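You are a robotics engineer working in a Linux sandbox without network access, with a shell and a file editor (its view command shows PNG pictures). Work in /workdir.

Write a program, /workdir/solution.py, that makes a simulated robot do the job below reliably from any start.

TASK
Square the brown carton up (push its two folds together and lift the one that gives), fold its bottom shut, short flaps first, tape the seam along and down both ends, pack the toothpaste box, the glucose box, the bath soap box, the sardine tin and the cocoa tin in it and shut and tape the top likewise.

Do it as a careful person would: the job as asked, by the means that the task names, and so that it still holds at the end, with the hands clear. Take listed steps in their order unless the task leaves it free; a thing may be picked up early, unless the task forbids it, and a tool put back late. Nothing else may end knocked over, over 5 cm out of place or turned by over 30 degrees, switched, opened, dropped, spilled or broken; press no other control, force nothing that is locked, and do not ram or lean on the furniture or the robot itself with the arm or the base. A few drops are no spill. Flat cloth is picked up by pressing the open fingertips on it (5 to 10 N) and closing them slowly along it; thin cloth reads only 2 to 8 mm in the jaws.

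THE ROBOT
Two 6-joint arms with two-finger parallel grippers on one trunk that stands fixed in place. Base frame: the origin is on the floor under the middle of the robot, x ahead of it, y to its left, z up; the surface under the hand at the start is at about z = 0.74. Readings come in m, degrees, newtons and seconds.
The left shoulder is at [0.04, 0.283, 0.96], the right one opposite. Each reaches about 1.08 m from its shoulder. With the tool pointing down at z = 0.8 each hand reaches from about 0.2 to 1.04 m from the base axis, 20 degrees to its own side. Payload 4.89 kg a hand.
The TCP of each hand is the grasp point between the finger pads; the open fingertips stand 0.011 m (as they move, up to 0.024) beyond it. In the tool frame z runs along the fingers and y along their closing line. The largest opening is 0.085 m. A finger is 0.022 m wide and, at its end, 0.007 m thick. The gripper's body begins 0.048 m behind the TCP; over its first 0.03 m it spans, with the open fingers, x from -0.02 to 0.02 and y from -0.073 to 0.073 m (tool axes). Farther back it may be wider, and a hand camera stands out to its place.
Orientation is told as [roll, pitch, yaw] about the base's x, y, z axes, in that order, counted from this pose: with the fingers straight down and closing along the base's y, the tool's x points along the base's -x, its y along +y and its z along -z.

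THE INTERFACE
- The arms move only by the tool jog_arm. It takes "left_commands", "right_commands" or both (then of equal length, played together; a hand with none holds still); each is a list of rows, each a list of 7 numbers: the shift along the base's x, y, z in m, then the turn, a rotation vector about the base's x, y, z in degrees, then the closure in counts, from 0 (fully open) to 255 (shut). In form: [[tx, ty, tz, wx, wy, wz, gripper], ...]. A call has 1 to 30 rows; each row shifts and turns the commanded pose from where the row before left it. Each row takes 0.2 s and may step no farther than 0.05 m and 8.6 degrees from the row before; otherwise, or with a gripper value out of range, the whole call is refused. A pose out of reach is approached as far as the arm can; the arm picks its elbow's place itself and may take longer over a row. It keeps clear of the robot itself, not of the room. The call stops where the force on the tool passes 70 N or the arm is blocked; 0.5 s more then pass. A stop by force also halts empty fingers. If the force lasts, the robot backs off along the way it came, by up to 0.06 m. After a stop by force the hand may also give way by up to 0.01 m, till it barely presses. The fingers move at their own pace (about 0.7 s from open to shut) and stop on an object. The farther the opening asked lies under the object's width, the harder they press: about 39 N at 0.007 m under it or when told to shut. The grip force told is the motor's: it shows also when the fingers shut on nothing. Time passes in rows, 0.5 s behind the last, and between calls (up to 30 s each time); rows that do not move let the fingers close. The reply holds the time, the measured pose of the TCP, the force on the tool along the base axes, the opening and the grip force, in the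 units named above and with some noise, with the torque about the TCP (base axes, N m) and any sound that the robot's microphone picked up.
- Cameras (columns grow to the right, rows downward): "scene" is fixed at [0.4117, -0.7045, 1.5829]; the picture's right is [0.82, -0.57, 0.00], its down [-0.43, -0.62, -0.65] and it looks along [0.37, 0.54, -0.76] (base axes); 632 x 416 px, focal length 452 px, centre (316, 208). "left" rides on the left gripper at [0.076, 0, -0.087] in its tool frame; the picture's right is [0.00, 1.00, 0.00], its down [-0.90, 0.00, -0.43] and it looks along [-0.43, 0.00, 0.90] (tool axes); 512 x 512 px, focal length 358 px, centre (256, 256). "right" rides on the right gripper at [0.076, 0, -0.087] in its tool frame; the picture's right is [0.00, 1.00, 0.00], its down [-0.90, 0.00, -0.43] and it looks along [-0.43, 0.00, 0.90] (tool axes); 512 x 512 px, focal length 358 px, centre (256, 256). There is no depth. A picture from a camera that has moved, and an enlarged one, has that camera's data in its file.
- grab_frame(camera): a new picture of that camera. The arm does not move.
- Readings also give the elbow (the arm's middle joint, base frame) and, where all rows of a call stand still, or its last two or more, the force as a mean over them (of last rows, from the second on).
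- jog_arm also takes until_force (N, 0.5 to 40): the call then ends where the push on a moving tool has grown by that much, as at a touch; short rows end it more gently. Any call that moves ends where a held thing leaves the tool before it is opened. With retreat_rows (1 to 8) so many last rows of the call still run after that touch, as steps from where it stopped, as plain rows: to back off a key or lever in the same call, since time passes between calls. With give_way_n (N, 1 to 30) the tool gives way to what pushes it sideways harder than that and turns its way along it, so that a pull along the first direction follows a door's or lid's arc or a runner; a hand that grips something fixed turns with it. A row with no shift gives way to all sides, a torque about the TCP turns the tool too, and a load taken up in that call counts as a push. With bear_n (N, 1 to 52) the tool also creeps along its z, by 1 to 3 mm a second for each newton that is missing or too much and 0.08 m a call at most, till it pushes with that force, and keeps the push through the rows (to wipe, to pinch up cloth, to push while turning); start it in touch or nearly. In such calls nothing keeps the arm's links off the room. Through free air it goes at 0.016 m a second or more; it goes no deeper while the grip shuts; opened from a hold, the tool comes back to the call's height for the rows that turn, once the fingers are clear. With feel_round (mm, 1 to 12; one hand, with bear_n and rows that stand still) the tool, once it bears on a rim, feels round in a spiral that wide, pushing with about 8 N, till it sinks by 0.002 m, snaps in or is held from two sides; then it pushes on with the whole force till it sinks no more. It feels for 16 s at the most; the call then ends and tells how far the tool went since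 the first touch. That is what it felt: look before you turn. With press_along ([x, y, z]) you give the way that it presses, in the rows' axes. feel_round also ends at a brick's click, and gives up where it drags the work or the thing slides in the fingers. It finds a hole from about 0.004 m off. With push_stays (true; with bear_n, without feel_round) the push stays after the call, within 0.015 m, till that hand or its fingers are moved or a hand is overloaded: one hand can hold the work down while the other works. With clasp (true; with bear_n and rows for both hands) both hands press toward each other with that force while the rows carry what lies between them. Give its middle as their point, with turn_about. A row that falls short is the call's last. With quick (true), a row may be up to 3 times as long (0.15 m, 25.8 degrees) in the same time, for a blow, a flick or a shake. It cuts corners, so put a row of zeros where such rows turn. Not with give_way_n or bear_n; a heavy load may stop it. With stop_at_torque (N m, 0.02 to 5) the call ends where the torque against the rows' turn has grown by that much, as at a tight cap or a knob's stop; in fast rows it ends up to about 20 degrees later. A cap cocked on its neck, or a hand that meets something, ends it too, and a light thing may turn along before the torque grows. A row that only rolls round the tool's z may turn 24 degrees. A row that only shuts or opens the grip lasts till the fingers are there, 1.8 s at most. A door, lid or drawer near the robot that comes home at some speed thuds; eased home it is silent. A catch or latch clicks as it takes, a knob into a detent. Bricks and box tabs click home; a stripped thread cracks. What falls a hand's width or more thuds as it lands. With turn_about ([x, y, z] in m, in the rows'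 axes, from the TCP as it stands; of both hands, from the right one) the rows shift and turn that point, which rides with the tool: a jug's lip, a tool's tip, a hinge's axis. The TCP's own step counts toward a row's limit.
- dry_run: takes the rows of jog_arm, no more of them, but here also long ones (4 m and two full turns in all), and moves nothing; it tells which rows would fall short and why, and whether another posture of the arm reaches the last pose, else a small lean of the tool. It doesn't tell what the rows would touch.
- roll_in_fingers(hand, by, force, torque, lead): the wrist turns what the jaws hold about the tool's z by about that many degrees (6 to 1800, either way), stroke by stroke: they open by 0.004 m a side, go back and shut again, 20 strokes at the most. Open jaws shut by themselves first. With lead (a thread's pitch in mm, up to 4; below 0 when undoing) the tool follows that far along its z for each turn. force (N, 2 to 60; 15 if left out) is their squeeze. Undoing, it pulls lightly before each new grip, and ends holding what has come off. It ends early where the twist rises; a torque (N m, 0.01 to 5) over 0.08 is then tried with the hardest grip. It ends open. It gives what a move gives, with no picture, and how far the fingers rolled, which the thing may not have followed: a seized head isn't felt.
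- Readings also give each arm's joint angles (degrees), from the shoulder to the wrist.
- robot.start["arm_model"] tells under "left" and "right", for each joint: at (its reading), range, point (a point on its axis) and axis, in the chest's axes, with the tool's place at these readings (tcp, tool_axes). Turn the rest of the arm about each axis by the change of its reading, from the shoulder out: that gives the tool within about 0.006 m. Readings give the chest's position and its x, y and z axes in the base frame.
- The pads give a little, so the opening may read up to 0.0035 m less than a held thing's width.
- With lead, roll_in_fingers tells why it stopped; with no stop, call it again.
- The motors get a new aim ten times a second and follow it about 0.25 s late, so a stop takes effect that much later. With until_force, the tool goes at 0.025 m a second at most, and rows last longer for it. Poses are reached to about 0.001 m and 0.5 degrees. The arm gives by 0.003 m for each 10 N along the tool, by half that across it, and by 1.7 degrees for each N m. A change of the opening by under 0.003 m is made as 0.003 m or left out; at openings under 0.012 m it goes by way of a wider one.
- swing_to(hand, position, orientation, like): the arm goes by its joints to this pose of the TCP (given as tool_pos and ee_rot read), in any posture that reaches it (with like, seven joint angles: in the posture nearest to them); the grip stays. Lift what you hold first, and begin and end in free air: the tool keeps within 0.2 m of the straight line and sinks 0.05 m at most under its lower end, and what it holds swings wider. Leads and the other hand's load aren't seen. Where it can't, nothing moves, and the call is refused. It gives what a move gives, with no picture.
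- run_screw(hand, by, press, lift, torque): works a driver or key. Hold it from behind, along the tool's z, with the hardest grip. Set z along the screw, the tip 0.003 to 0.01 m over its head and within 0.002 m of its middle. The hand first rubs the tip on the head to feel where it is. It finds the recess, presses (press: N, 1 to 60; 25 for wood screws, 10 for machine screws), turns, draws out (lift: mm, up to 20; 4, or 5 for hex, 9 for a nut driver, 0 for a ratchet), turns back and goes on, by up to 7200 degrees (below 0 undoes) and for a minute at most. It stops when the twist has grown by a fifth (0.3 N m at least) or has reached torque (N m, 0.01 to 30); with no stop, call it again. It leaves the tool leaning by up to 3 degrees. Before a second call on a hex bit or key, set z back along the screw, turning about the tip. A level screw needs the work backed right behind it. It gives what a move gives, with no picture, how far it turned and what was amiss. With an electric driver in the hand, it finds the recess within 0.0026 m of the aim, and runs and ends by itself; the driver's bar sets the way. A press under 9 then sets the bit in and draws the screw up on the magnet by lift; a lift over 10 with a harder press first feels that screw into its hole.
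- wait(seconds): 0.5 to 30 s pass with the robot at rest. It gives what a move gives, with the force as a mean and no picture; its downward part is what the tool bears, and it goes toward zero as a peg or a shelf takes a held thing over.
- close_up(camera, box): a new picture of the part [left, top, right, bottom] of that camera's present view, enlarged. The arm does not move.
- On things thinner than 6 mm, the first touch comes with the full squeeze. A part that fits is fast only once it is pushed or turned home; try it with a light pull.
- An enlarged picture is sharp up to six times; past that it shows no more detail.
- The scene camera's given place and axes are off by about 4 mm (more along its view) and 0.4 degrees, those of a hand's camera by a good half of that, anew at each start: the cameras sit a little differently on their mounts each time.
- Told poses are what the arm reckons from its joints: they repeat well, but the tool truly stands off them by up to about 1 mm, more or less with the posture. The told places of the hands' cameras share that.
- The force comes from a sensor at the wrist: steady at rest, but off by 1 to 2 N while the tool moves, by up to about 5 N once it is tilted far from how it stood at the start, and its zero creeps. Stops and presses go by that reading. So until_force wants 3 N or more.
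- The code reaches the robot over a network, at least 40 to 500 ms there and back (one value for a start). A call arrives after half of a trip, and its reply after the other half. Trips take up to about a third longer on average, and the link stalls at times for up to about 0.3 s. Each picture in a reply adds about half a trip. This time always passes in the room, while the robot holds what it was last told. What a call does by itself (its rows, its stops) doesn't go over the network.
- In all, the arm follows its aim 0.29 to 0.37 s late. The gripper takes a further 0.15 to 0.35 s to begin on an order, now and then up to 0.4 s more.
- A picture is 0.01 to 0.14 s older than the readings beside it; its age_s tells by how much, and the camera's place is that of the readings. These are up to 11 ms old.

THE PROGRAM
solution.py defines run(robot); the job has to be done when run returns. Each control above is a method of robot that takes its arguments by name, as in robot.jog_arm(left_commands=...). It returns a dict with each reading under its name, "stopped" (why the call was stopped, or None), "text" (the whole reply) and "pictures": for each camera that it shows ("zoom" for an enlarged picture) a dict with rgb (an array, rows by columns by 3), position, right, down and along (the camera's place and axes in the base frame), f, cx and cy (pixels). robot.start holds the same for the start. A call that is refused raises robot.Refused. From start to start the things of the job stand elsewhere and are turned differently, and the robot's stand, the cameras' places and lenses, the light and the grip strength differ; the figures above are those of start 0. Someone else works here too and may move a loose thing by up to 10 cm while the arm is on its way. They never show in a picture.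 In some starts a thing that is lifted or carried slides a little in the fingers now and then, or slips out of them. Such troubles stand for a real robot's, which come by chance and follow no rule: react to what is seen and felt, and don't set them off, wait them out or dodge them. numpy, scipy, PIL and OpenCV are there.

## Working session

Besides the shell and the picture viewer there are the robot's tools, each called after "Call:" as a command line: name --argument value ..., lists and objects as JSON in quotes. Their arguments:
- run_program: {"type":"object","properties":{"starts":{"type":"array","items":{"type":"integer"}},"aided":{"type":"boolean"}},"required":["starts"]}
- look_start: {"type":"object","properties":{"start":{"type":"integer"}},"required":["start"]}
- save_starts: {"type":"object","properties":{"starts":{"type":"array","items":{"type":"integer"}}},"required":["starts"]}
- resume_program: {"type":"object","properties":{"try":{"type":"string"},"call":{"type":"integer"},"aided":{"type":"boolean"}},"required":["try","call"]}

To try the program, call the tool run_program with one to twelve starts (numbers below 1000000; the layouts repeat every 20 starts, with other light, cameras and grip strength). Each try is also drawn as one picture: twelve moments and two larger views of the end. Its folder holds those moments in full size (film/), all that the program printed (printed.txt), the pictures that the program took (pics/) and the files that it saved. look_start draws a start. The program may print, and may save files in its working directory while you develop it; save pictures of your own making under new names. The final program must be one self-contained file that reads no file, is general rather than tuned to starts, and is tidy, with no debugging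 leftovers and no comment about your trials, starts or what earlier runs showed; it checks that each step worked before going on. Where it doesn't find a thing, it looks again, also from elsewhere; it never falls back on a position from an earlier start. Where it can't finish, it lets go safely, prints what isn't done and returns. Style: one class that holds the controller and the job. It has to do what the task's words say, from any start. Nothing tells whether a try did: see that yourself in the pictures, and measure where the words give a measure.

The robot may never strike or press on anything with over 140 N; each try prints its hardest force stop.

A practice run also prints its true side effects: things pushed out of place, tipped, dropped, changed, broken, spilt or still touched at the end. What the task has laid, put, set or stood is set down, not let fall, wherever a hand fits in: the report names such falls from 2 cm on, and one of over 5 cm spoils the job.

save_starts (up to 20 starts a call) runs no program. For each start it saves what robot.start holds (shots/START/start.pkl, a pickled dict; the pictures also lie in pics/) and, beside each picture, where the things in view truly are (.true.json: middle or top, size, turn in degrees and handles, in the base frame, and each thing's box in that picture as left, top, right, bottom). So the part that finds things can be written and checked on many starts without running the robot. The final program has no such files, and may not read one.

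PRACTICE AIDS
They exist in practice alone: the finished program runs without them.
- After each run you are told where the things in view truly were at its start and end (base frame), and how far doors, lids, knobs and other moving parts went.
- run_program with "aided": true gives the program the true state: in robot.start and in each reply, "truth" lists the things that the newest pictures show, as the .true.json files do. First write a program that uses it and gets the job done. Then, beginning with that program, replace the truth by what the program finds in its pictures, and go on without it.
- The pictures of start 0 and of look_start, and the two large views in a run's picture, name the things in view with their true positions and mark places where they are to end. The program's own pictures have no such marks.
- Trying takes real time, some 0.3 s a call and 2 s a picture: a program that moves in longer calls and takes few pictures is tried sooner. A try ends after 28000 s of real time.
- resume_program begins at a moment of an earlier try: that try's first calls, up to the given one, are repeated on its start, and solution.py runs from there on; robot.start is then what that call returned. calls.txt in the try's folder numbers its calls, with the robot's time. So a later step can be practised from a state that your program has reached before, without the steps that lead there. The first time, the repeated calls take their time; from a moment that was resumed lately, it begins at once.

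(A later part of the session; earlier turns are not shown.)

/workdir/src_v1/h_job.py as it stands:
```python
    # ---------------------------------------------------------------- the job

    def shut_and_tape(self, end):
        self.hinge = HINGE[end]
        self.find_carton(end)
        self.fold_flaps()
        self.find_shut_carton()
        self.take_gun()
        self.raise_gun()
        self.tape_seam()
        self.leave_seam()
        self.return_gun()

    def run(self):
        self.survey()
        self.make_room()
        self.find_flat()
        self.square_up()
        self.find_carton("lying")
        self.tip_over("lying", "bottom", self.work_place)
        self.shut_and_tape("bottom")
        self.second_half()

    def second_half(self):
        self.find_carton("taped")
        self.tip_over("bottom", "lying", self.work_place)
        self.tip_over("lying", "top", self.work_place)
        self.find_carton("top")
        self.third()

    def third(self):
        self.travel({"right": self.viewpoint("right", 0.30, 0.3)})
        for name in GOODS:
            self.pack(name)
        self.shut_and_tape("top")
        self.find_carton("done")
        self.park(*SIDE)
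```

```bash
cd /workdir; cat src/c_motion.py src/d_look.py
```

```text
class CartonPacker:
    """The controller and the job. A step that cannot go on raises RuntimeError."""

    def __init__(self, robot):
        self.robot = robot
        self.reading = dict(robot.start)
        self.aim = {hand: (*self.measured(hand), OPEN) for hand in SIDE}
        self.sounds = ""
        self.near_edge = self.left_edge = None
        self.fixed = np.zeros((0, 2))
        self.places = {}
        self.on_side = dict.fromkeys([GUN, *GOODS], False)
        self.stage, self.carton, self.work_place = "flat", None, None
        self.hinge, self.creased = None, set()
        self.taken = {}
        self.gun_home = self.hub_at_grasp = None

    # ---------------------------------------------------------------- arms

    def measured(self, hand):
        rotation = Rotation.from_euler("xyz", self.reading[hand + "_ee_rot"], degrees=True).as_matrix()
        return np.array(self.reading[hand + "_tool_pos"]), rotation @ down(0)

    def force(self, hand):
        return np.array(self.reading[hand + "_wrist_force"])

    def width(self, hand):
        return self.reading[hand + "_grip_width"]

    def rows(self, ways, step, sweep):
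        """Rows for jog_arm that take the hands through their poses together, and the pose that each leads to."""
        rows, leads_to = {hand: [] for hand in ways}, []
        last = {hand: self.aim[hand] for hand in ways}
        for index, goals in enumerate(zip(*ways.values())):
            legs = {hand: (last[hand][0], lean_and_heading(last[hand][1]), goal[0], lean_and_heading(goal[1]))
                    for hand, goal in zip(ways, goals)}
            count = max(max(np.linalg.norm(end - start) / step,
                            (np.hypot(*(turned - turning)[:2]) + abs(turned[2] - turning[2])) / sweep)
                        for start, turning, end, turned in legs.values())
            count = max(1, int(np.ceil(count - 1e-6)))
            leads_to += [index] * count
            for hand, goal in zip(ways, goals):
                start, turning, end, turned = legs[hand]
                closure = int(np.interp(goal[2], [0, 0.02, 0.038, OPEN], [255, 200, 140, 0]))
                rotation = last[hand][1]
                for angles in np.linspace(turning, turned, count + 1)[1:]:
                    following = turn([angles[0], angles[1], 0], 1.0) @ down(angles[2])
                    twist = Rotation.from_matrix(following @ rotation.T).as_rotvec(degrees=True)
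                    rows[hand].append([*map(float, (end - start) / count), *map(float, twist), closure])
                    rotation = following
                last[hand] = goal
        return rows, leads_to

    def move(self, ways, step=0.045, sweep=8.4, guard=None):
        """Takes each hand through its list of poses. With a guard (N), tells whether it ended at a touch."""
        rows, leads_to = self.rows(ways, step, sweep)
        options = {"until_force": guard} if guard else {}
        gripping = [hand for hand in SIDE if self.aim[hand][2] == SHUT and self.width(hand) > 0.0015]
        for first in range(0, len(leads_to), 30):
            reply = self.robot.jog_arm(**{hand + "_commands": rows[hand][first:first + 30] for hand in rows}, **options)
            self.reading.update(reply)
            self.sounds += " ".join(re.findall(r"heard:.*", reply["text"]))
            stop = reply["stopped"] or ""
            if not stop and "out of reach" not in reply["text"]:
                continue
            row = re.search(r"row (\d+)", stop)
            index = leads_to[min(first + int(row[1]), len(leads_to)) - 1] if row else -1
            for hand in SIDE if stop else ways:
                self.aim[hand] = (*self.measured(hand), ways[hand][index][2] if hand in ways else self.aim[hand][2])
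            if guard and "as much as was asked" in stop:
                return True
            if "left the tool" in stop and not any(hand + " hand" in stop for hand in gripping):
                return self.move({hand: way[index:] for hand, way in ways.items()}, step, sweep, guard)
            raise RuntimeError(stop or "a pose is out of reach")
        self.aim.update({hand: ways[hand][-1] for hand in ways})
        return False

    def fly(self, ways, **pace):
        """A move that ends in free air, where the aims are set right by the readings."""
        self.move(ways, **pace)
        for hand in ways:
            self.aim[hand] = (*self.measured(hand), self.aim[hand][2])

    def travel(self, goals, height=TRAVEL_HEIGHT):
        """Up to that height, across and down to a pose in free air; straight there if the hand is all but there."""
        ways = {}
        for hand, goal in goals.items():
            start = self.aim[hand]
            near = np.linalg.norm(goal[0] - start[0]) + 0.1 * np.linalg.norm(goal[1] - start[1]) < 0.04
            ways[hand] = [goal if near else shifted(pose, Z * max(0.0, height - pose[0][2])) for pose in (start, goal)] + [goal]
        self.fly(ways)

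    def set_opening(self, hand, opening):
        self.taken.pop(hand, None)
        self.move({hand: [shifted(self.aim[hand], 0, opening)]})

    def press(self, directions, force, farthest, rest=None):
        """Steps the hands along their directions till each pushes with that force; gives the ways gone."""
        rest = rest or {hand: self.force(hand) for hand in directions}
        gone = dict.fromkeys(directions, 0.0)
        while max(gone.values()) < farthest:
            missing = {hand: force - (rest[hand] - self.force(hand)) @ way for hand, way in directions.items()}
            if max(missing.values()) < 0.15 * force:
                return gone
            steps = {hand: float(np.clip(missing[hand] / STIFFNESS, 0.0, 0.004)) for hand in directions}
            self.move({hand: [shifted(self.aim[hand], steps[hand] * way)] for hand, way in directions.items()})
            gone = {hand: gone[hand] + steps[hand] for hand in gone}
        raise RuntimeError("nothing is where a hand should press")

    def park(self, *hands):
        self.travel({hand: (np.array([0.45, 0.35 if hand == "left" else -0.62, TRAVEL_HEIGHT]), down(0), OPEN)
                     for hand in hands})

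    def picture(self, camera):
        return read_view(self.robot.grab_frame(camera=camera)["pictures"][camera], self.width(camera))

    # ---------------------------------------------------------------- looking

    def on_the_table(self, grid):
        return (grid[..., 0] > self.near_edge) & (grid[..., 1] < self.left_edge) & (grid[..., 0] < self.near_edge + 0.7)

    def in_the_carton(self, grid):
        local = np.abs((grid - self.at(0, 0, 0)) @ self.axes())
        return (local[..., 0] < HALF_U) & (local[..., 1] < HALF_V)

    def look_over(self, hands, x, height, lean):
        self.travel({hand: (np.array([x, LOOKOUT_Y[hand], height]), turn(Y, lean) @ down(0), OPEN) for hand in hands})
        return [self.picture(hand) for hand in hands]

    def sighting(self, name, views, where, base=0.0):
        """The match, the place and whether it lies on its side, of a thing whose underside is that high."""
        found = []
        for on_side in (self.on_side[name], not self.on_side[name]):
            colours, parts = appearance(name, on_side)
            place, quality = locate(views, colours, [part + base * Z for part in parts], 0.05, where, self.places.get(name))
            found.append((quality * bool(where(on_table(place, [0, 0, 0]))), place, on_side))
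            if name == GUN or found[-1][0] > 0.9:
                break
        return max(found, key=lambda result: result[0])

    def note(self, name, sighting):
        if sighting[0] < UNSEEN:
            raise RuntimeError(f"the {name} is not seen")
        _, self.places[name], self.on_side[name] = sighting

    def find_thing(self, name, hand):
        self.note(name, self.sighting(name, [self.picture(hand)], self.on_the_table))

    def seek(self, name, hand):
        """Looks for a lost thing from one lookout after another, and for a good in the open carton too."""
        sightings = []
        for lookout in LOOKOUTS:
            sightings.append(self.sighting(name, self.look_over([hand], *lookout), self.on_the_table))
            if sightings[-1][0] > CERTAIN:
                break
        best = max(sightings, key=lambda result: result[0])
        if best[0] < CERTAIN and name in GOODS:
            self.travel({hand: (self.at(0.02, 0.03, 0.28), down(self.carton[2]), OPEN)}, height=1.02)
            views = [self.picture(hand)]
            if max(self.sighting(name, views, self.in_the_carton, FLOOR + base)[0] for base in (0, 0.035)) > max(best[0], 0.5):
                del self.places[name]
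                return
        self.note(name, best)

    def survey(self, lookouts):
        """Finds the table's edges, the flat carton, the tape gun, the goods and whatever else stands there."""
        views = [view for lookout in lookouts for view in self.look_over(SIDE, *lookout)]
        grid = table_grid(0.0)
        free = np.max([sample(showing(view, "table"), pixels(view, grid), 0) for view in views], axis=0) > 0.5
        free = ndimage.binary_opening(free, iterations=2)
        if (free.sum(0) > 30).sum() < 60:
            raise RuntimeError("the table is not seen")
        self.near_edge = grid[np.argmax(free.sum(1) > 60), 0, 0]
        self.left_edge = grid[0, np.flatnonzero(free.sum(0) > 30)[-1], 1]
        if self.see_carton(views, ["flat"]) < UNSEEN:
            raise RuntimeError("the carton is not seen")
        known = [on_table(self.carton, block(FLAT_U, FLAT_V, 0.002, 0.011))]
        for name in (GUN, *GOODS):
            self.note(name, self.sighting(name, views, self.on_the_table))
            rim = footprint(name, self.on_side[name]) * [1, 1, 0]
            known.append(on_table(self.places[name], np.vstack([rim, rim + Z * (0.058 if name == GUN else self.size(name)[2])])))
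        for view in views:
            bare = showing(view, "table").astype(np.uint8)
            for points in known:
                cv2.fillConvexPoly(bare, cv2.convexHull(pixels(view, points).astype(np.int32)), 1)
            free |= sample(bare, pixels(view, grid), 0) > 0.5
        right_edge = grid[0, np.argmax(free.sum(0) > 30), 1]
        taken = ndimage.binary_opening(~free & self.on_the_table(grid) & (grid[..., 1] > right_edge), iterations=2)
        self.fixed = grid[taken & ~ndimage.binary_erosion(taken, iterations=2)][:, :2]

    def see_carton(self, views, stages):
        """Notes at which of these stages the carton is seen, and where; gives the match."""
        found = []
        for stage in stages:
            found.append((*locate(views, LOOKS["carton"], [carton_shape(stage)], 0.2, self.on_the_table, self.carton), stage))
            if found[-1][1] > CERTAIN:
                break
        place, quality, stage = max(found, key=lambda result: result[1])
        if quality > 0.35:
            self.stage, self.carton = stage, np.array([place[0], place[1], wrap(place[2], 180)])
        return quality

    def viewpoint(self, hand, out, height):
        return self.at(0, SIDE[hand] * out, height), self.side_rotation(hand, 20), OPEN

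    def find_carton(self, *stages):
        """Looks at the carton from both its ends, and again from higher up if in doubt; gives the pictures."""
        height = max(HEIGHT[stage] for stage in stages)
        near = (0.17, 0.2) if stages == ("flat",) else (0.22, height + 0.11)
        for out, over, enough in ((*near, 0.75), (0.22, height + 0.2, 0.35)):
            self.travel({hand: self.viewpoint(hand, out, over) for hand in SIDE}, height=TABLE + max(0.18, height + 0.08))
            views = [self.picture(hand) for hand in SIDE]
            if self.see_carton(views, stages) > enough:
                return views
        raise RuntimeError(f"the carton is not seen {stages[0]}")

    def watch_carton(self, stage, out, height):
        """Makes sure with the right hand's camera alone that the carton is at that stage, and finds it."""
        self.travel({"right": self.viewpoint("right", out, height)}, height=0)
        if self.see_carton([self.picture("right")], [stage]) < 0.7:
            raise RuntimeError(f"the carton is not seen with its {stage}")

    def taped(self, views):
        """Whether the pictures from both ends show tape all along the seam and down each end wall."""
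        seam = np.array([(0, v, self.hinge) for v in np.linspace(-0.11, 0.11, 12)])
        along = np.max([tape_contrast(view, self.carton, seam) for view in views], axis=0)
        walls = [tape_contrast(view, self.carton, np.array([(0, side * HALF_V, self.hinge - z) for z in (0.012, 0.025, 0.038)]))
                 for view, side in zip(views, SIDE.values())]
        return min(along.min(), np.min(walls)) > 0.12

    def hub_offset(self):
        """How far the hub of the tape roll is from where it belongs in the right hand."""
        position, rotation = self.measured("right")
        gun = rotation @ GUN_TO_TOOL.T
        disc = position + (circle(GUN_HUB, HUB_RADIUS, 48) - GUN_GRIP) @ gun.T
        offset, quality = fit([self.picture("right")], ("red", "pink"), lambda shift: [disc + gun @ shift],
                              [[np.zeros(3)]], (0.004, 0.004, 0.004))
        return offset if quality > 0.3 else np.ones(3)
```

```bash
cd /workdir; cat src/e_carton.py src/f_tape.py
```

```text
    # ---------------------------------------------------------------- squaring and turning the carton

    def axes(self):
        return turn(Z, self.carton[2])

    def at(self, u, v, height):
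        return on_table(self.carton, [u, v, height])

    def side_rotation(self, hand, lean, pitch=0.0):
        """The tool at an end of the carton, closing along u and leaning outward, its camera outside."""
        side = SIDE[hand]
        return self.axes() @ turn(Y, pitch) @ turn(X, -side * lean) @ down(-90 * side)

    def slide_flat(self, goal):
        """Draws the flat carton to a place with a fingertip of each hand on it."""
        def tips(place, height):
            return {hand: touching(turn(Z, place[2] - 25 * side) @ turn(Y, -22) @ down(0), SHUT,
                                   on_table(place, [0, 0.13 * side, height]), Z, gap=0) for hand, side in SIDE.items()}

        start = self.carton.copy()
        self.travel(tips(start, 0.05), height=0.9)
        self.move({hand: [pose] for hand, pose in tips(start, 0.017).items()}, step=0.02)
        gone = self.press({hand: -Z for hand in SIDE}, 6.0, 0.02)
        count = int(apart(start, goal) / 0.015) + 2
        path = [tips(place, 0.017) for place in np.linspace(start, goal, count)[1:]]
        self.move({hand: [shifted(poses[hand], -gone[hand] * Z) for poses in path] for hand in SIDE})
        self.fly({hand: [pose] for hand, pose in tips(goal, 0.06).items()})
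        self.carton = np.array(goal, float)

    def square_up(self):
        """Pushes the two folds together, lifts the right one and carries it over, so that the walls stay up."""
        opening, radius = 0.038, 0.17
        u, v = self.axes().T[:2]
        upright = {hand: self.side_rotation(hand, 0) for hand in SIDE}
        beside = {hand: (self.at(0, side * (FLAT_V + 0.019), 0.0245), upright[hand], opening) for hand, side in SIDE.items()}
        self.travel({hand: shifted(pose, 0.05 * Z) for hand, pose in beside.items()}, height=0.9)
        if self.move({hand: [pose] for hand, pose in beside.items()}, guard=6):
            raise RuntimeError("a hand met something beside the folds")
        if not self.move({"right": [shifted(beside["right"], 0.04 * v)]}, step=0.005, guard=6):
            raise RuntimeError("the folds are not between the hands")
        touch = self.aim["right"]
        rest = self.force("right")
        corner = np.array([-0.011, 0, 0.023])
        left_fold = self.aim["left"][0] + upright["left"] @ corner
        right_fold = touch[0] + upright["right"] @ corner

        def left_pose(angle):
            lean = np.interp(angle, [50, 110], [0, 35])
            rotation = self.side_rotation("left", lean)
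            point = left_fold - np.interp(angle, [20, 90], [0, 0.085]) * v + 0.022 * np.sin(np.radians(lean)) * Z
            return point - rotation @ corner, rotation, opening

        def right_pose(angle):
            rotation = self.side_rotation("right", -np.interp(angle, [65, 110], [0, 45]))
            along = np.interp(angle, [10, 14, 18, 26], [0.012, 0.0085, 0.005, 0]) - np.interp(angle, [20, 90], [0, 0.085])
            point = (right_fold + (along + radius * (1 - np.cos(np.radians(angle)))) * v
                     + radius * np.sin(np.radians(angle)) * Z)
            return point - rotation @ (corner - (0.007 + min(0.010, 0.0003 * angle)) * Z), rotation, opening

        def swing(*angles):
            self.move({"left": [left_pose(a) for a in angles], "right": [right_pose(a) for a in angles]})

        self.move({"right": [shifted(touch, 0.006 * v), shifted(touch, 0.006 * v + 0.015 * Z)]})
        for squeeze in (0.024, 0.031):
            self.move({"right": [shifted(touch, squeeze * v + 0.015 * Z)] * 2}, step=0.004)
            swing(10, 14, 18, 22, 26, 30)
            if (rest - self.force("right")) @ v < 16:
                break
            swing(26, 22, 18, 14, 10)
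        else:
            raise RuntimeError("the folds do not give")
        self.stage = "lying"
        swing(35, 40, 50, 60, 70, 80, 90, 100, 110)
        off = self.aim["left"]
        self.fly({"left": [shifted(off, 0.03 * (v + Z)), shifted(off, 0.12 * v + 0.12 * Z)]})
        self.move({"right": [right_pose(a) for a in (115, 120)]})
        rest = self.force("right")
        for angle in range(123, 150, 2):
            self.move({"right": [right_pose(angle)]})
            if np.linalg.norm(self.force("right") - rest) > 5:
                break
        self.reading.update(self.robot.wait(seconds=3))
        self.move({"right": [right_pose(a) for a in range(angle - 5, 75, -8)]})
        self.fly({"right": [shifted(self.aim["right"], -0.05 * v + 0.03 * Z)]})

    def tip_over(self, stage):
        """Clasps the carton by its end walls, tips it a quarter turn away from the robot and sets it down."""
        def clasp(place, height, pitch, half_gap):
            self.carton = np.array(place, float)
            poses = {}
            for hand, side in SIDE.items():
                rotation = self.side_rotation(hand, 30, pitch)
                poses[hand] = self.at(0, side * half_gap, height) - rotation @ [-0.011, 0, 0.011], rotation, OPEN
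            return poses

        def follow(*states, **pace):
            path = [clasp(*state) for state in states]
            self.move({hand: [poses[hand] for poses in path] for hand in SIDE}, **pace)

        start, goal = self.carton.copy(), self.work_place
        low, landing = (WALL_MIDDLE[name.split()[0]] for name in (self.stage, stage))
        high = 0.115 if stage == "top open" else 0.17
        near = clasp(start, low, -45, 0.15)
        self.fly({hand: [shifted(pose, 0.05 * Z + 0.02 * SIDE[hand] * self.axes()[:, 1]), pose] for hand, pose in near.items()})
        rest = {hand: self.force(hand) for hand in SIDE}
        follow((start, low, -45, 0.132), step=0.02)
        for half_gap in np.arange(0.121, 0.110, -0.002):
            follow((start, low, -45, half_gap), step=0.006)
            squeeze = sum(side * (self.force(hand) - rest[hand]) @ self.axes()[:, 1] for hand, side in SIDE.items()) / 2
            if squeeze > 11:
                break
        else:
            follow((start, low, -45, 0.15))
            raise RuntimeError("the carton is not between the hands")
        count = int(apart(start, goal) / 0.025) + 2
        follow((start, high, -45, half_gap), *[(place, high, -45, half_gap) for place in np.linspace(start, goal, count)[1:]],
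               *[(goal, high, pitch, half_gap) for pitch in np.linspace(-39, 45, 15)],
               (goal, landing + 0.008, 45, half_gap), step=0.025)
        follow((goal, landing - 0.008, 45, half_gap), step=0.003, guard=4)
        self.move({hand: [shifted(self.aim[hand], 0.012 * side * self.axes()[:, 1])] for hand, side in SIDE.items()}, step=0.006)
        follow((goal, landing + 0.02, 45, 0.15), (goal, landing + 0.07, 25, 0.18))

    # ---------------------------------------------------------------- folding the flaps

    def on_flap(self, outward, angle, radius, along):
        """A point on the flap whose wall faces outward (carton axes), and the normal there."""
        outward = np.asarray(outward, float)
        short = abs(outward[1]) > 0
        sine, cosine = np.sin(np.radians(angle)), np.cos(np.radians(angle))
        point = (outward * (HALF_V if short else HALF_U) + (self.hinge - 0.004 * short) * Z
                 + radius * (cosine * Z - sine * outward) + along * (X if short else Y))
        return on_table(self.carton, point), self.axes() @ (cosine * outward + sine * Z)

    def short_flap_pose(self, hand, angle, gap=0.002):
        return touching(self.side_rotation(hand, 42), 0.05, *self.on_flap(SIDE[hand] * Y, angle, 0.044, 0), gap=gap)

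    def holder_pose(self, angle):
        """The right hand spread along the seam: one finger on the right flap, the other over the left flap."""
        return touching(self.axes() @ turn(Y, 12) @ down(0), OPEN, *self.on_flap(-Y, angle, 0.076, -0.036), finger=-1)

    def pinch_pose(self, hand, angle, opening):
        """The left hand at the left end of the far flap, or the right hand at the right end of the near one."""
        side = SIDE[hand]
        return self.on_flap(side * X, angle, 0.068, side * 0.113)[0], self.side_rotation(hand, 58, -side * angle), opening

    def straddle_pose(self, angle, gap=0.002):
        """The left hand at the left end of the seam, with a fingertip for each long flap."""
        point, normal = self.on_flap(X, angle, 0.066, 0.1)
        if angle < 70:
            return touching(self.side_rotation("left", 42), 0.044, point, normal, finger=1, gap=gap)
        across = HALF_U - 0.066 * np.sin(np.radians(angle))
        return touching(self.side_rotation("left", 42), 2 * across - 0.007, point - across * self.axes()[:, 0], Z, gap=gap)

    def pinch_flap(self, hand):
        self.set_opening(hand, SHUT)
        if hand not in self.creased and not 0.0015 < self.width(hand) < 0.008:
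            raise RuntimeError("a long flap is not in the fingers")
        self.creased.add(hand)

    def fold_three_flaps(self):
        """Folds both short flaps, then the far long flap over them; the left hand keeps hold of that one."""
        v = self.axes()[:, 1]
        self.fly({hand: [self.short_flap_pose(hand, 0, 0.03)] for hand in SIDE})
        self.move({hand: [self.short_flap_pose(hand, a) for a in (0, 10, 20, 32, 45, 58, 71, 84, 97)] for hand in SIDE})
        self.move({"right": [self.short_flap_pose("right", 75), self.short_flap_pose("right", 50),
                             shifted(self.short_flap_pose("right", 50), 0.08 * Z - 0.02 * v),
                             shifted(self.holder_pose(50), 0.07 * Z), self.holder_pose(45)]})
        self.move({"right": [self.holder_pose(a) for a in (56, 68, 79, 90)]})

        ready = self.pinch_pose("left", 0, 0.04)
        self.move({"left": [shifted(self.aim["left"], 0.06 * v + 0.04 * Z), backed(ready, 0.06), ready]})
        self.pinch_flap("left")
        self.move({"left": [self.pinch_pose("left", a, SHUT) for a in range(0, 57, 7)]})
        self.move({"right": [shifted(self.holder_pose(90), 0.03 * Z)]}, step=0.015)
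        self.move({"left": [self.pinch_pose("left", a, SHUT) for a in (61, 55, 48, 42, 36)]})
        self.move({"right": [shifted(self.holder_pose(90), 0.125 * Z)]})

    def fold_flaps(self):
        """Folds all four flaps, or those that have sprung back, and leaves the left hand holding them down."""
        first_time = not self.creased
        if first_time:
            self.fold_three_flaps()
        angle = SPRUNG_BACK if "right" in self.creased else 0.0
        ready = self.pinch_pose("right", angle, 0.04)
        self.move({"right": [shifted(backed(ready, 0.08), 0.02 * Z), ready]})
        self.pinch_flap("right")
        self.move({"right": [self.pinch_pose("right", a, SHUT) for a in np.linspace(angle, 68, 11)]})

        loose, ready = self.pinch_pose("left", 34, 0.03), self.straddle_pose(22, 0.008)
        if first_time:
            self.move({"left": [loose]})
        self.move({"left": [backed(loose, 0.06), shifted(ready, 0.07 * self.axes()[:, 1]), ready]})
        self.move({"left": [self.straddle_pose(a) for a in (30, 40, 50, 60, 68)]})
        loose = self.pinch_pose("right", 64, 0.02)
        self.move({"right": [loose]})
        self.fly({"right": [backed(loose, 0.04), (self.at(-0.03, -0.19, self.hinge + 0.11), self.side_rotation("right", 30), OPEN)]})
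        self.move({"left": [self.straddle_pose(a) for a in (76, 83, 90)]})
        self.move({"left": [self.straddle_pose(90, -0.007)]}, step=0.004)

    # ---------------------------------------------------------------- taping

    @staticmethod
    def gun_pose(rotation, gun_point, point, opening=SHUT):
        """The right hand's pose that puts a point of the tape gun, so turned, at that point."""
        return point + rotation @ (GUN_GRIP - gun_point), rotation @ GUN_TO_TOOL, opening

    def lying_gun_pose(self, place, lift=0.0, opening=SHUT):
        return self.gun_pose(turn(Z, place[2]), np.zeros(3), on_table(place, [0, 0, lift]), opening)

    def roller_pose(self, along, height, handle):
        """The roller on the seam's plane, so high over the hinges; the handle points that many degrees up from +v."""
        rotation = self.axes() @ turn(Y, -90) @ turn(Z, 270 - handle)
        return self.gun_pose(rotation, GUN_ROLLER, self.at(0, along, self.hinge + height))

    def approach_gun(self):
        """Brings the right hand over the tape gun and finds it from there."""
        for _ in range(4):
            place = self.places[GUN]
            self.travel({"right": self.lying_gun_pose(place, 0.13, 0.06)}, height=1.02)
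            try:
                self.find_thing(GUN, "right")
            except RuntimeError:
                self.seek(GUN, "right")
            else:
                if apart(place, self.places[GUN], 360) < 0.03:
                    return
        raise RuntimeError("the tape gun does not stay where it is seen")

    def take_gun(self):
        self.approach_gun()
        place = self.places[GUN]
        self.fly({"right": [self.lying_gun_pose(place, 0.05, 0.06)]})
        if self.move({"right": [self.lying_gun_pose(place, 0, 0.06)]}, guard=8):
            raise RuntimeError("the fingers met something at the tape gun")
        self.set_opening("right", SHUT)
        self.hub_at_grasp = self.hub_offset()
        if abs(self.width("right") - HANDLE_WIDTH) > 0.005 or np.linalg.norm(self.hub_at_grasp) > 0.012:
            self.set_opening("right", 0.06)
            raise RuntimeError("the tape gun is not properly in the fingers")
        self.taken["right"] = GUN
        self.gun_home = place if self.gun_home is None else self.gun_home
        self.move({"right": [self.lying_gun_pose(place, 0.03)]}, step=0.015)
        self.check_gun()

    def check_gun(self):
        if np.linalg.norm(self.hub_offset() - self.hub_at_grasp) > 0.0045:
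            raise RuntimeError("the tape gun has slid in the fingers")

    def gun_turning_place(self):
        return self.at(-0.03, -0.40, 0.33)

    def ready_gun(self):
        """Takes the tape gun and brings it upright, with its roller off the right end wall."""
        self.take_gun()
        start, ready = self.aim["right"], self.roller_pose(-HALF_V - 0.04, -TAPE_DOWN, 142)
        above = self.gun_turning_place()
        self.move({"right": [shifted(start, Z * (above[2] - start[0][2])), (above, start[1], SHUT),
                             (above, ready[1], SHUT), ready]})
        self.check_gun()

    def return_gun(self):
        """Lays the tape gun down where it was taken."""
        home, above = self.lying_gun_pose(self.gun_home), self.gun_turning_place()
        position, rotation, _ = start = self.aim["right"]
        if abs(rotation[2, 2]) < 0.7:
            roller = position + rotation @ GUN_TO_TOOL.T @ (GUN_ROLLER - GUN_GRIP)
            way = [shifted(start, Z * max(0.0, TABLE + self.hinge + 0.05 - roller[2])), self.roller_pose(-HALF_V - 0.04, 0.05, 100),
                   (above, self.roller_pose(0, 0, 142)[1], SHUT), (above, home[1], SHUT), shifted(home, Z * (above[2] - home[0][2]))]
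        else:
            lift = max(0.045, position[2] - home[0][2]) if apart(self.places[GUN], self.gun_home, 360) < 0.03 else 0.25
            way = [shifted(start, Z * (home[0][2] + lift - position[2])), shifted(home, lift * Z)]
        self.move({"right": way + [shifted(home, 0.045 * Z)]})
        self.places[GUN] = self.gun_home
        self.move({"right": [shifted(home, -0.008 * Z)]}, guard=4)
        self.set_opening("right", 0.06)
        self.fly({"right": [self.lying_gun_pose(self.gun_home, 0.13, 0.06)]})

    def see_gun_home(self):
        """Makes sure that the tape gun lies where it was found."""
        for _ in range(4):
            self.approach_gun()
            if apart(self.places[GUN], self.gun_home, 360) < 0.03:
                self.gun_home = None
                return
            if self.succeeds(self.take_gun, hands=["right"]):
                self.succeeds(self.return_gun, hands=["right"])
        raise RuntimeError("the tape gun is not back in its place")

    def roll(self, path, inward, force, rest, depth):
        """Rolls through (along, height, handle) steps and holds the push; gives the depth that this takes."""
        for state in path:
            self.move({"right": [shifted(self.roller_pose(*state), depth * inward)]}, step=0.012)
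            push = (rest - self.force("right")) @ inward
            depth += float(np.clip((force - push) / STIFFNESS, -0.002, 0.002))
        return depth

    def corner_hold(self):
        """The left hand leaves the seam and pins the carton down by its far left corner."""
        u, v = self.axes().T[:2]
        rotation = self.axes() @ turn(Y, 25) @ turn(X, -20) @ down(-135)
        hold = touching(rotation, SHUT, self.at(0.066, 0.07, self.hinge + CARD / 2), Z, gap=0.003)
        off = shifted(self.aim["left"], 0.03 * (v + Z), 0.05)
        self.fly({"left": [shifted(off, -0.02 * (v + Z), self.aim["left"][2]), off, shifted(off, 0.03 * (u + v)),
                           shifted(off, 0.05 * (u + v), SHUT), shifted(hold, 0.04 * Z + 0.05 * v + 0.02 * u), hold]})
        self.press({"left": -Z}, 20.0, 0.025)

    def tape_seam(self):
        """Runs the gun up the right end, along the seam and down the left end, and cuts the tape."""
        u, v = self.axes().T[:2]
        top = CARD / 2 + ROLLER_RADIUS
        wall = HALF_V + top

        def round_edge(side, gap, handles):
            """Poses that carry the roller round the top edge of an end wall, from that wall up to the top."""
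            return [self.roller_pose(side * (wall - ROLLER_RADIUS + (ROLLER_RADIUS + gap) * np.cos(angle)),
                                     CARD / 2 + ROLLER_RADIUS * np.sin(angle), handle)
                    for angle, handle in zip(np.linspace(0, np.pi / 2, len(handles)), handles)]

        self.press({"left": -Z}, 16.0, 0.02, {"left": np.zeros(3)})
        self.move({"right": [self.roller_pose(-wall - 0.008, -TAPE_DOWN, 142)]}, step=0.015)
        rest = self.force("right")
        depth = self.press({"right": v}, 7.5, 0.03)["right"] - 0.008
        depth = self.roll([(-wall, height, 142) for height in np.linspace(-TAPE_DOWN, -0.004, 5)[1:]], v, 7.0, rest, depth)
        self.carton = self.carton + [*(depth - 0.003) * v[:2], 0]
        self.move({"right": round_edge(-1, 0.0, np.linspace(142, 65, 7))}, step=0.02, sweep=6)

        rest = self.force("right")
        self.move({"right": [self.roller_pose(-HALF_V + 0.009, top, 65)]})
        depth = self.press({"right": -Z}, 9.0, 0.02, {"right": rest})["right"]
        depth = self.roll([(along, top, 65) for along in np.linspace(-HALF_V, -0.015, 5)[1:]], -Z, 9.0, rest, depth)
        self.corner_hold()
        self.roll([(along, top, 65) for along in np.linspace(-0.015, HALF_V, 6)[1:]], -Z, 9.0, rest, depth)

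        self.move({"right": round_edge(1, 0.003, np.linspace(20, 65, 5))[::-1]}, step=0.02, sweep=6)
        rest = self.force("right")
        self.move({"right": [self.roller_pose(wall + 0.002, -0.008, 20)]})
        depth = self.press({"right": -v}, 6.5, 0.025, {"right": rest})["right"] - 0.002
        lowest = -TAPE_DOWN - 0.003
        depth = self.roll([(wall, height, 20) for height in np.linspace(-0.008, lowest, 5)[1:]], -v, 6.5, rest, depth)

        along, self.sounds = wall - depth + 0.003, ""
        self.move({"right": [self.roller_pose(along, lowest, handle) for handle in (20, 35, 50)]}, sweep=5)
        self.move({"right": [self.roller_pose(along + 0.05, lowest, 62)]}, step=0.008)
        if "snap" not in self.sounds:
            self.move({"right": [self.roller_pose(along + 0.09, lowest + 0.02, 75)]}, step=0.008)
        self.fly({"left": [shifted(self.aim["left"], 0.05 * Z + 0.03 * u), shifted(self.aim["left"], 0.14 * Z + 0.08 * u + 0.3 * v)]})
```

```bash
cd /workdir; cat src/g_goods.py src/h_job.py src/z_run.py; cat src/x_full.py x_full.py 2>/dev/null
```

```text
    # ---------------------------------------------------------------- goods

    def size(self, name):
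        return size_of(name, self.on_side[name])

    def is_round(self, name):
        return name == ROUND and not self.on_side[name]

    def outline(self, name, place=None):
        return on_table(self.places[name] if place is None else place, footprint(name, self.on_side[name]))[:, :2]

    def others(self, name):
        """Points of everything low on the table but that thing."""
        return np.vstack([self.fixed] + [self.outline(other) for other in self.places if other != name])

    def carton_zone(self, margin=0.0):
        half_u, half_v = (FLAT_U, FLAT_V) if self.stage == "flat" else (HALF_U, HALF_V)
        return self.carton, half_u + margin, half_v + margin

    def walls(self):
        return on_table(self.carton, rectangle(*self.carton_zone()[1:]))[:, :2]

    def grasp_pose(self, name, place, heading, lift=0.0, spare=0.0):
        """The left hand's pose on a good at that place, open by so much more than its width."""
        lean, ahead, height = (19, 0.0, 0.04) if name == ROUND else (0, HAND_U - GOODS[name][1], 0.026)
        point = on_table((place[0], place[1], heading), [ahead, 0, height + lift])
        return point, turn(Z, heading) @ turn(Y, -lean) @ down(0), self.size(name)[1] + spare if spare else SHUT

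    def hand_fits(self, name, place, heading):
        """Whether the left hand reaches a good at that place with its body clear of all that is tall."""
        tall = self.fixed if self.stage == "flat" else np.vstack([self.fixed, self.walls()])
        point, rotation, _ = self.grasp_pose(name, place, heading)
        hand = (point[0], point[1], heading)
        return (reach("left", point - 0.242 * rotation[:, 2]) < 0.875 and room(tall, hand, 0.054, 0.072) > 0.008
                and room(tall, hand, 0.08, 0.04, -0.07 if name == ROUND else -0.025) > 0.008)

    def choose_grasp(self, name, place):
        """The heading and spare opening with which the left hand gets at a good, or None."""
        low = np.vstack([self.others(name), self.walls()])
        wanted = WORK_YAW - 90 * (name == ROUND)
        headings = np.arange(-150, 31, 15) if self.is_round(name) else wrap(place[2] + np.array([0, 180]))
        for spare in (0.022, 0.012):
            for heading in sorted(headings, key=lambda h: abs(h - wanted)):
                hand = (*self.grasp_pose(name, place, heading)[0][:2], heading)
                if (-170 < heading < 120 and self.hand_fits(name, place, heading)
                        and room(low, hand, 0.012, (self.size(name)[1] + spare) / 2 + 0.0135) > 0.002):
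                    return heading, spare
        return None

    def spots(self, name):
        """Places on the table within the left hand's reach for a good as it is turned, the nearest first."""
        place = self.places[name]
        grid = [np.array([x, y, place[2]]) for x in np.arange(self.near_edge + 0.06, 0.9, 0.02)
                for y in np.arange(-0.2, self.left_edge - 0.05, 0.02) if 0.33 < reach("left", (x, y)) < 0.84]
        return sorted(grid, key=lambda spot: apart(spot, place))

    def free_place(self, name, keep_out, straight):
        """The nearest place on the table where a good is out of the way and can be taken again."""
        place, others = self.places[name], cKDTree(self.others(name))
        least = min(others.query(self.outline(name))[0].min() - 0.002, 0.004)
        for goal in self.spots(name):
            points = self.outline(name, goal)
            if (points[:, 0].min() > self.near_edge + 0.015 and points[:, 1].max() < self.left_edge - 0.015
                    and all(room(points, *zone) > 0.008 for zone in keep_out + [self.carton_zone(0.03)])
                    and others.query(np.vstack([points, goal[:2]]))[0].min() > (0.012 if straight else 0.03)
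                    and self.choose_grasp(name, goal)
                    and (not straight or all(others.query(self.outline(name, between))[0].min() > least
                                             for between in np.linspace(place, goal, 12)))):
                return goal
        raise RuntimeError(f"there is no free place for the {name}")

    def lifting_place(self, name, heading):
        """Where a good is lifted to the carton's rim: over bare table, well inside its edges and in easy reach."""
        place, others = self.places[name], cKDTree(self.others(name))

        def cost(spot):
            inside = min(spot[0] - self.near_edge, self.left_edge - spot[1])
            clear = min(others.query(self.outline(name, spot))[0].min(), room(self.outline(name, spot), *self.carton_zone(0.06)))
            return (apart(spot, place) + 3 * max(0.0, 0.2 - inside) + 5 * max(0.0, 0.04 - clear)
                    + 10 * max(0.0, reach("left", spot) - 0.8))

        return next((spot for spot in sorted([place] + self.spots(name), key=cost)
                     if all(self.hand_fits(name, between, heading) for between in np.linspace(place, spot, 8))), place)

    def approach_good(self, name):
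        """Brings the left hand over a good and finds it from there; gives the grasp, or None if there is none."""
        for _ in range(4):
            place = self.places[name]
            grasp = self.choose_grasp(name, place)
            self.travel({"left": self.grasp_pose(name, place, grasp[0], 0.12, 0.03) if grasp else
                         backed(self.fingertip_pose(name, place, 0), 0.13, OPEN)}, height=0.9 if self.stage == "flat" else 1.02)
            self.find_thing(name, "left")
            if np.hypot(*(place - self.places[name])[:2]) < 0.02:
                again = self.choose_grasp(name, self.places[name])
                if not again or grasp and abs(again[0] - grasp[0]) < 40:
                    return again
        raise RuntimeError(f"the {name} does not stay where it is seen")

    def take_good(self, name, heading, spare):
        place = self.places[name]
        self.fly({"left": [self.grasp_pose(name, place, heading, self.size(name)[2], spare)]})
        if self.move({"left": [self.grasp_pose(name, place, heading, 0, spare)]}, guard=5):
            raise RuntimeError(f"the fingers met something at the {name}")
        self.set_opening("left", SHUT)
        fitting = [on_side for on_side in (self.on_side[name], not self.on_side[name])
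                   if abs(self.width("left") - size_of(name, on_side)[1]) < 0.0045]
        if not fitting:
            raise RuntimeError(f"the {name} is not properly in the fingers")
        self.on_side[name], self.taken["left"] = fitting[0], (name, heading)
        self.move({"left": [self.grasp_pose(name, place, heading, CARRY_HEIGHT)]}, step=0.02)

    def lower_good(self, name, place, heading, lowest, highest):
        """Lowers the held good till it rests and lets go; False, still holding it, if it lands too high or nowhere."""
        touched = self.move({"left": [self.grasp_pose(name, place, heading, lowest - 0.008)]}, guard=4)
        if not touched or self.measured("left")[0][2] > self.grasp_pose(name, place, heading, highest)[0][2]:
            return False
        self.set_opening("left", self.size(name)[1] + 0.008)
        return True

    def put_back(self):
        """Sets the held good down where it was taken."""
        name, heading = self.taken["left"]
        over = self.grasp_pose(name, self.places[name], heading, CARRY_HEIGHT)
        self.travel({"left": over}, height=over[0][2] + (0 if self.stage == "flat" else OVER_RIM - CARRY_HEIGHT))
        self.lower_good(name, self.places[name], heading, 0.0, CARRY_HEIGHT)

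    def fingertip_pose(self, name, place, gap):
        """The left hand leaning toward its shoulder, with its shut fingertips over a good."""
        away = place[:2] - ARM_BASE["left"]
        rotation = turn(Z, np.degrees(np.arctan2(away[1], away[0]))) @ turn(Y, -35) @ down(0)
        return touching(rotation, SHUT, on_table(place, [0, 0, self.size(name)[2]]), Z, gap=gap)

    def move_good(self, name, keep_out, grasp):
        """Puts a good somewhere free: in the fingers if they get at it, else drawn along under a fingertip."""
        place, goal = self.places[name], self.free_place(name, keep_out if grasp else [], straight=not grasp)
        if grasp:
            self.take_good(name, *grasp)
            self.move({"left": [self.grasp_pose(name, goal, grasp[0], lift) for lift in (CARRY_HEIGHT, 0.035)]}, step=0.035)
            if not self.lower_good(name, goal, grasp[0], 0.0, 0.022):
                raise RuntimeError(f"the {name} does not come to rest on the table")
        else:
            behind = place - 0.008 * (goal - place) / np.hypot(*(goal - place)[:2])
            self.fly({"left": [self.fingertip_pose(name, behind, gap) for gap in (0.04, 0.004)]}, step=0.03)
            self.press({"left": -Z}, 4.0, 0.015)
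            self.move({"left": [shifted(self.aim["left"], [*(goal - place)[:2], 0])]}, step=0.012)
        self.places[name] = goal
        self.fly({"left": [shifted(self.aim["left"], 0.05 * Z), shifted(backed(self.aim["left"], 0.07), 0.05 * Z)]})

    def put_in(self, name):
        """Takes a good from the table and sets it down in the first of its places where the flaps will shut over it."""
        for _ in range(3):
            grasp = self.approach_good(name)
            if grasp:
                break
            self.move_good(name, [], None)
        else:
            raise RuntimeError(f"the hand does not get at the {name}")
        spot = self.lifting_place(name, grasp[0])
        self.take_good(name, *grasp)
        self.move({"left": [self.grasp_pose(name, spot, grasp[0], lift) for lift in (CARRY_HEIGHT, OVER_RIM)]}, step=0.035)
        before = self.carton
        self.watch_carton("top open", 0.3, 0.3)
        self.carton = before if apart(before, self.carton) < 0.008 else self.carton
        heading = self.carton[2] - 90 * (name == ROUND)
        for v in GOODS[name][2]:
            place = self.at(GOODS[name][1], v, 0)
            self.fly({"left": [self.grasp_pose(name, place, heading, OVER_RIM)]})
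            done = self.lower_good(name, place, heading, FLOOR, CEILING - self.size(name)[2])
            if done:
                del self.places[name]
            self.fly({"left": [self.grasp_pose(name, place, heading, OVER_RIM, 0.008 * done)]}, step=0.03)
            if done:
                return
        raise RuntimeError(f"the {name} does not go into the carton")

    # ---------------------------------------------------------------- making room

    def choose_work_place(self):
        """Where the carton is to stand: in reach of both hands, clear of the gun and with few goods in the way."""
        gun = self.outline(GUN)

        def cost(place):
            lacks = (self.near_edge + 0.135 - place[0], 0.56 - place[0], reach("left", place) - 0.82,
                     0.02 - room(gun, place, 0.16, 0.19), 0.02 - room(self.fixed, place, 0.14, 0.13))
            crowd = sum(room(self.outline(name), place, 0.16, 0.19) < 0 for name in GOODS)
            return 100 * sum(max(0.0, lack) for lack in lacks) + crowd + 2 * apart(place, np.array([0.58, -0.25, WORK_YAW]))

        return min((np.array([x, y, WORK_YAW]) for x in np.arange(0.5, 0.76, 0.01) for y in np.arange(-0.4, 0.0, 0.01)), key=cost)

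    @staticmethod
    def squaring_zones(start, goal):
        """Rectangles that the flat carton sweeps on its way to a place, and that the fingers need there."""
        swept = [(place, FLAT_U + 0.004, FLAT_V + 0.004) for place in np.linspace(start, goal, 4)[1:]]
        return swept + [(goal, FLAT_U + 0.004, FLAT_V + 0.014), (goal, 0.04, FLAT_V + 0.038)]

    def choose_squaring_place(self, in_the_way):
        """Where to square the carton up; it stays where it lies if it can."""
        start, gun = self.carton, self.outline(GUN)
        goods = [self.outline(name) for name in GOODS if name not in in_the_way]
        kept = np.vstack([gun, self.fixed])

        def cost(place):
            zones = self.squaring_zones(start, place)
            corners = on_table(place, [[-0.06, -FLAT_V, 0], [-0.06, FLAT_V, 0]])
            lacks = (self.near_edge + 0.02 - corners[:, 0].min(), 0.5 - place[0],
                     reach("left", on_table(place, [0, FLAT_V - 0.03, 0])) - 0.85,
                     reach("right", on_table(place, [0, -FLAT_V, 0])) - 0.82,
                     0.04 - room(self.fixed, place, FLAT_U, HALF_V), *(-room(kept, *zone) for zone in zones))
            crowd = sum(any(room(points, *zone) < 0 for zone in zones) for points in goods)
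            return 100 * sum(max(0.0, lack) for lack in lacks) + crowd + 0.5 * (apart(place, start) > 0) + 3 * apart(place, start)

        steps = np.arange(-8, 9) * 0.02
        return min((np.array([start[0] + dx, start[1] + dy, yaw]) for yaw in (start[2], start[2] / 2, 0.0)
                    for dx in steps for dy in steps), key=cost)

    def make_room(self):
        """Moves the goods that are in the carton's way, then the flat carton to where the hands have room."""
        self.work_place = self.choose_work_place()
        zones = [(self.work_place, 0.16, 0.19)]

        def in_the_way():
            return [name for name in GOODS if any(room(self.outline(name), *zone) < 0 for zone in zones)]

        def confirm_carton():
            expected = self.carton
            self.find_carton("flat")
            if apart(expected, self.carton) > 0.03:
                raise RuntimeError("the carton is not where it should be")

        goal = self.choose_squaring_place(in_the_way())
        zones += self.squaring_zones(self.carton, goal)
        for _ in range(2 * len(GOODS)):
            if not in_the_way():
                break
            name = max(in_the_way(), key=lambda n: (bool(self.choose_grasp(n, self.places[n])), self.places[n][1]))
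            self.move_good(name, zones, self.approach_good(name))
        if apart(self.carton, goal) > 0.004:
            confirm_carton()
            self.slide_flat(goal)
        confirm_carton()

    # ---------------------------------------------------------------- the job

    def let_go(self, hands):
        """Sets down what these hands hold, loosens their fingers and draws them back and up."""
        for _ in range(3):
            self.move({hand: [self.aim[hand]] * 3 for hand in hands})
            self.taken = {hand: thing for hand, thing in self.taken.items() if self.width(hand) > 0.015}
            if not self.taken:
                break
            with contextlib.suppress(RuntimeError):
                (self.return_gun if "right" in self.taken else self.put_back)()
        else:
            raise RuntimeError("what is in the fingers cannot be set down")
        loose = {hand: shifted(self.aim[hand], 0, min(OPEN, self.width(hand) + 0.012)) for hand in hands}
        self.move({hand: [pose] for hand, pose in loose.items()})
        self.fly({hand: [backed(pose, 0.04), shifted(backed(pose, 0.04), Z * np.clip(1.0 - pose[0][2], 0.0, 0.2))]
                  for hand, pose in loose.items()}, step=0.03)

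    def succeeds(self, step, *arguments, hands=tuple(SIDE)):
        """Runs a step; after a mishap the hands let go, so that it can be tried again."""
        try:
            step(*arguments)
        except RuntimeError as mishap:
            print(f"Mishap: {mishap}")
            self.let_go(hands)
            return False
        return True

    def square_carton(self):
        for attempt in range(6):
            lookouts = LOOKOUTS[:2] if attempt % 2 == 0 else LOOKOUTS
            if self.succeeds(self.survey, lookouts) and self.succeeds(self.make_room):
                self.succeeds(self.square_up)
                self.find_carton("lying", "flat")
                if self.stage == "lying":
                    return
        raise RuntimeError("the carton is still flat")

    def turn_carton(self, *stages):
        """Tips the carton over to each of these stages in turn."""
        for stage in stages:
            before = self.stage
            for _ in range(3):
                self.succeeds(self.tip_over, stage)
                self.find_carton(stage, before)
                if self.stage == stage:
                    break
            else:
                raise RuntimeError("the carton does not turn over")

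    def pack(self, name):
        for _ in range(5):
            if not self.succeeds(self.put_in, name, hands=["left"]) and name in self.places:
                self.seek(name, "left")
            if name not in self.places:
                return
        raise RuntimeError(f"the {name} is still outside")

    def fold_and_tape(self, end):
        self.fold_flaps()
        self.watch_carton(end + " shut", 0.18, self.hinge + 0.11)
        if not any(self.succeeds(self.ready_gun, hands=["right"]) for _ in range(4)):
            raise RuntimeError("the tape gun does not stay in the fingers")
        self.tape_seam()
        self.return_gun()

    def seal(self, end):
        self.hinge, self.creased = HINGE[end], set()
        if end == "top":
            self.find_carton("top open")
        for _ in range(3):
            self.succeeds(self.fold_and_tape, end)
            if self.gun_home is not None:
                self.see_gun_home()
            views = self.find_carton(end + " shut", end + " open")
            if self.stage == end + " shut" and self.taped(views):
                return
        raise RuntimeError(f"the {end} shows no tape along its seam and down both ends")

    def run(self):
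        steps = [("square the carton up", self.square_carton),
                 ("turn its bottom up", self.turn_carton, "bottom open"),
                 ("shut and tape the bottom", self.seal, "bottom"),
                 ("stand it upright", self.turn_carton, "lying taped", "top open"),
                 *((f"pack the {name}", self.pack, name) for name in GOODS),
                 ("shut and tape the top", self.seal, "top")]
        try:
            while steps:
                _, step, *arguments = steps[0]
                step(*arguments)
                steps.pop(0)
            print("The carton is packed and taped.")
        except (RuntimeError, self.robot.Refused) as reason:
            print(f"Giving up: {reason}. Not done: {', '.join(step[0] for step in steps)}.")
            with contextlib.suppress(RuntimeError, self.robot.Refused):
                self.let_go(tuple(SIDE))
        with contextlib.suppress(RuntimeError, self.robot.Refused):
            self.park(*SIDE)
def run(robot):
    CartonPacker(robot).run()
def run(robot):
    guarded(begin(robot, Aided).run)
```

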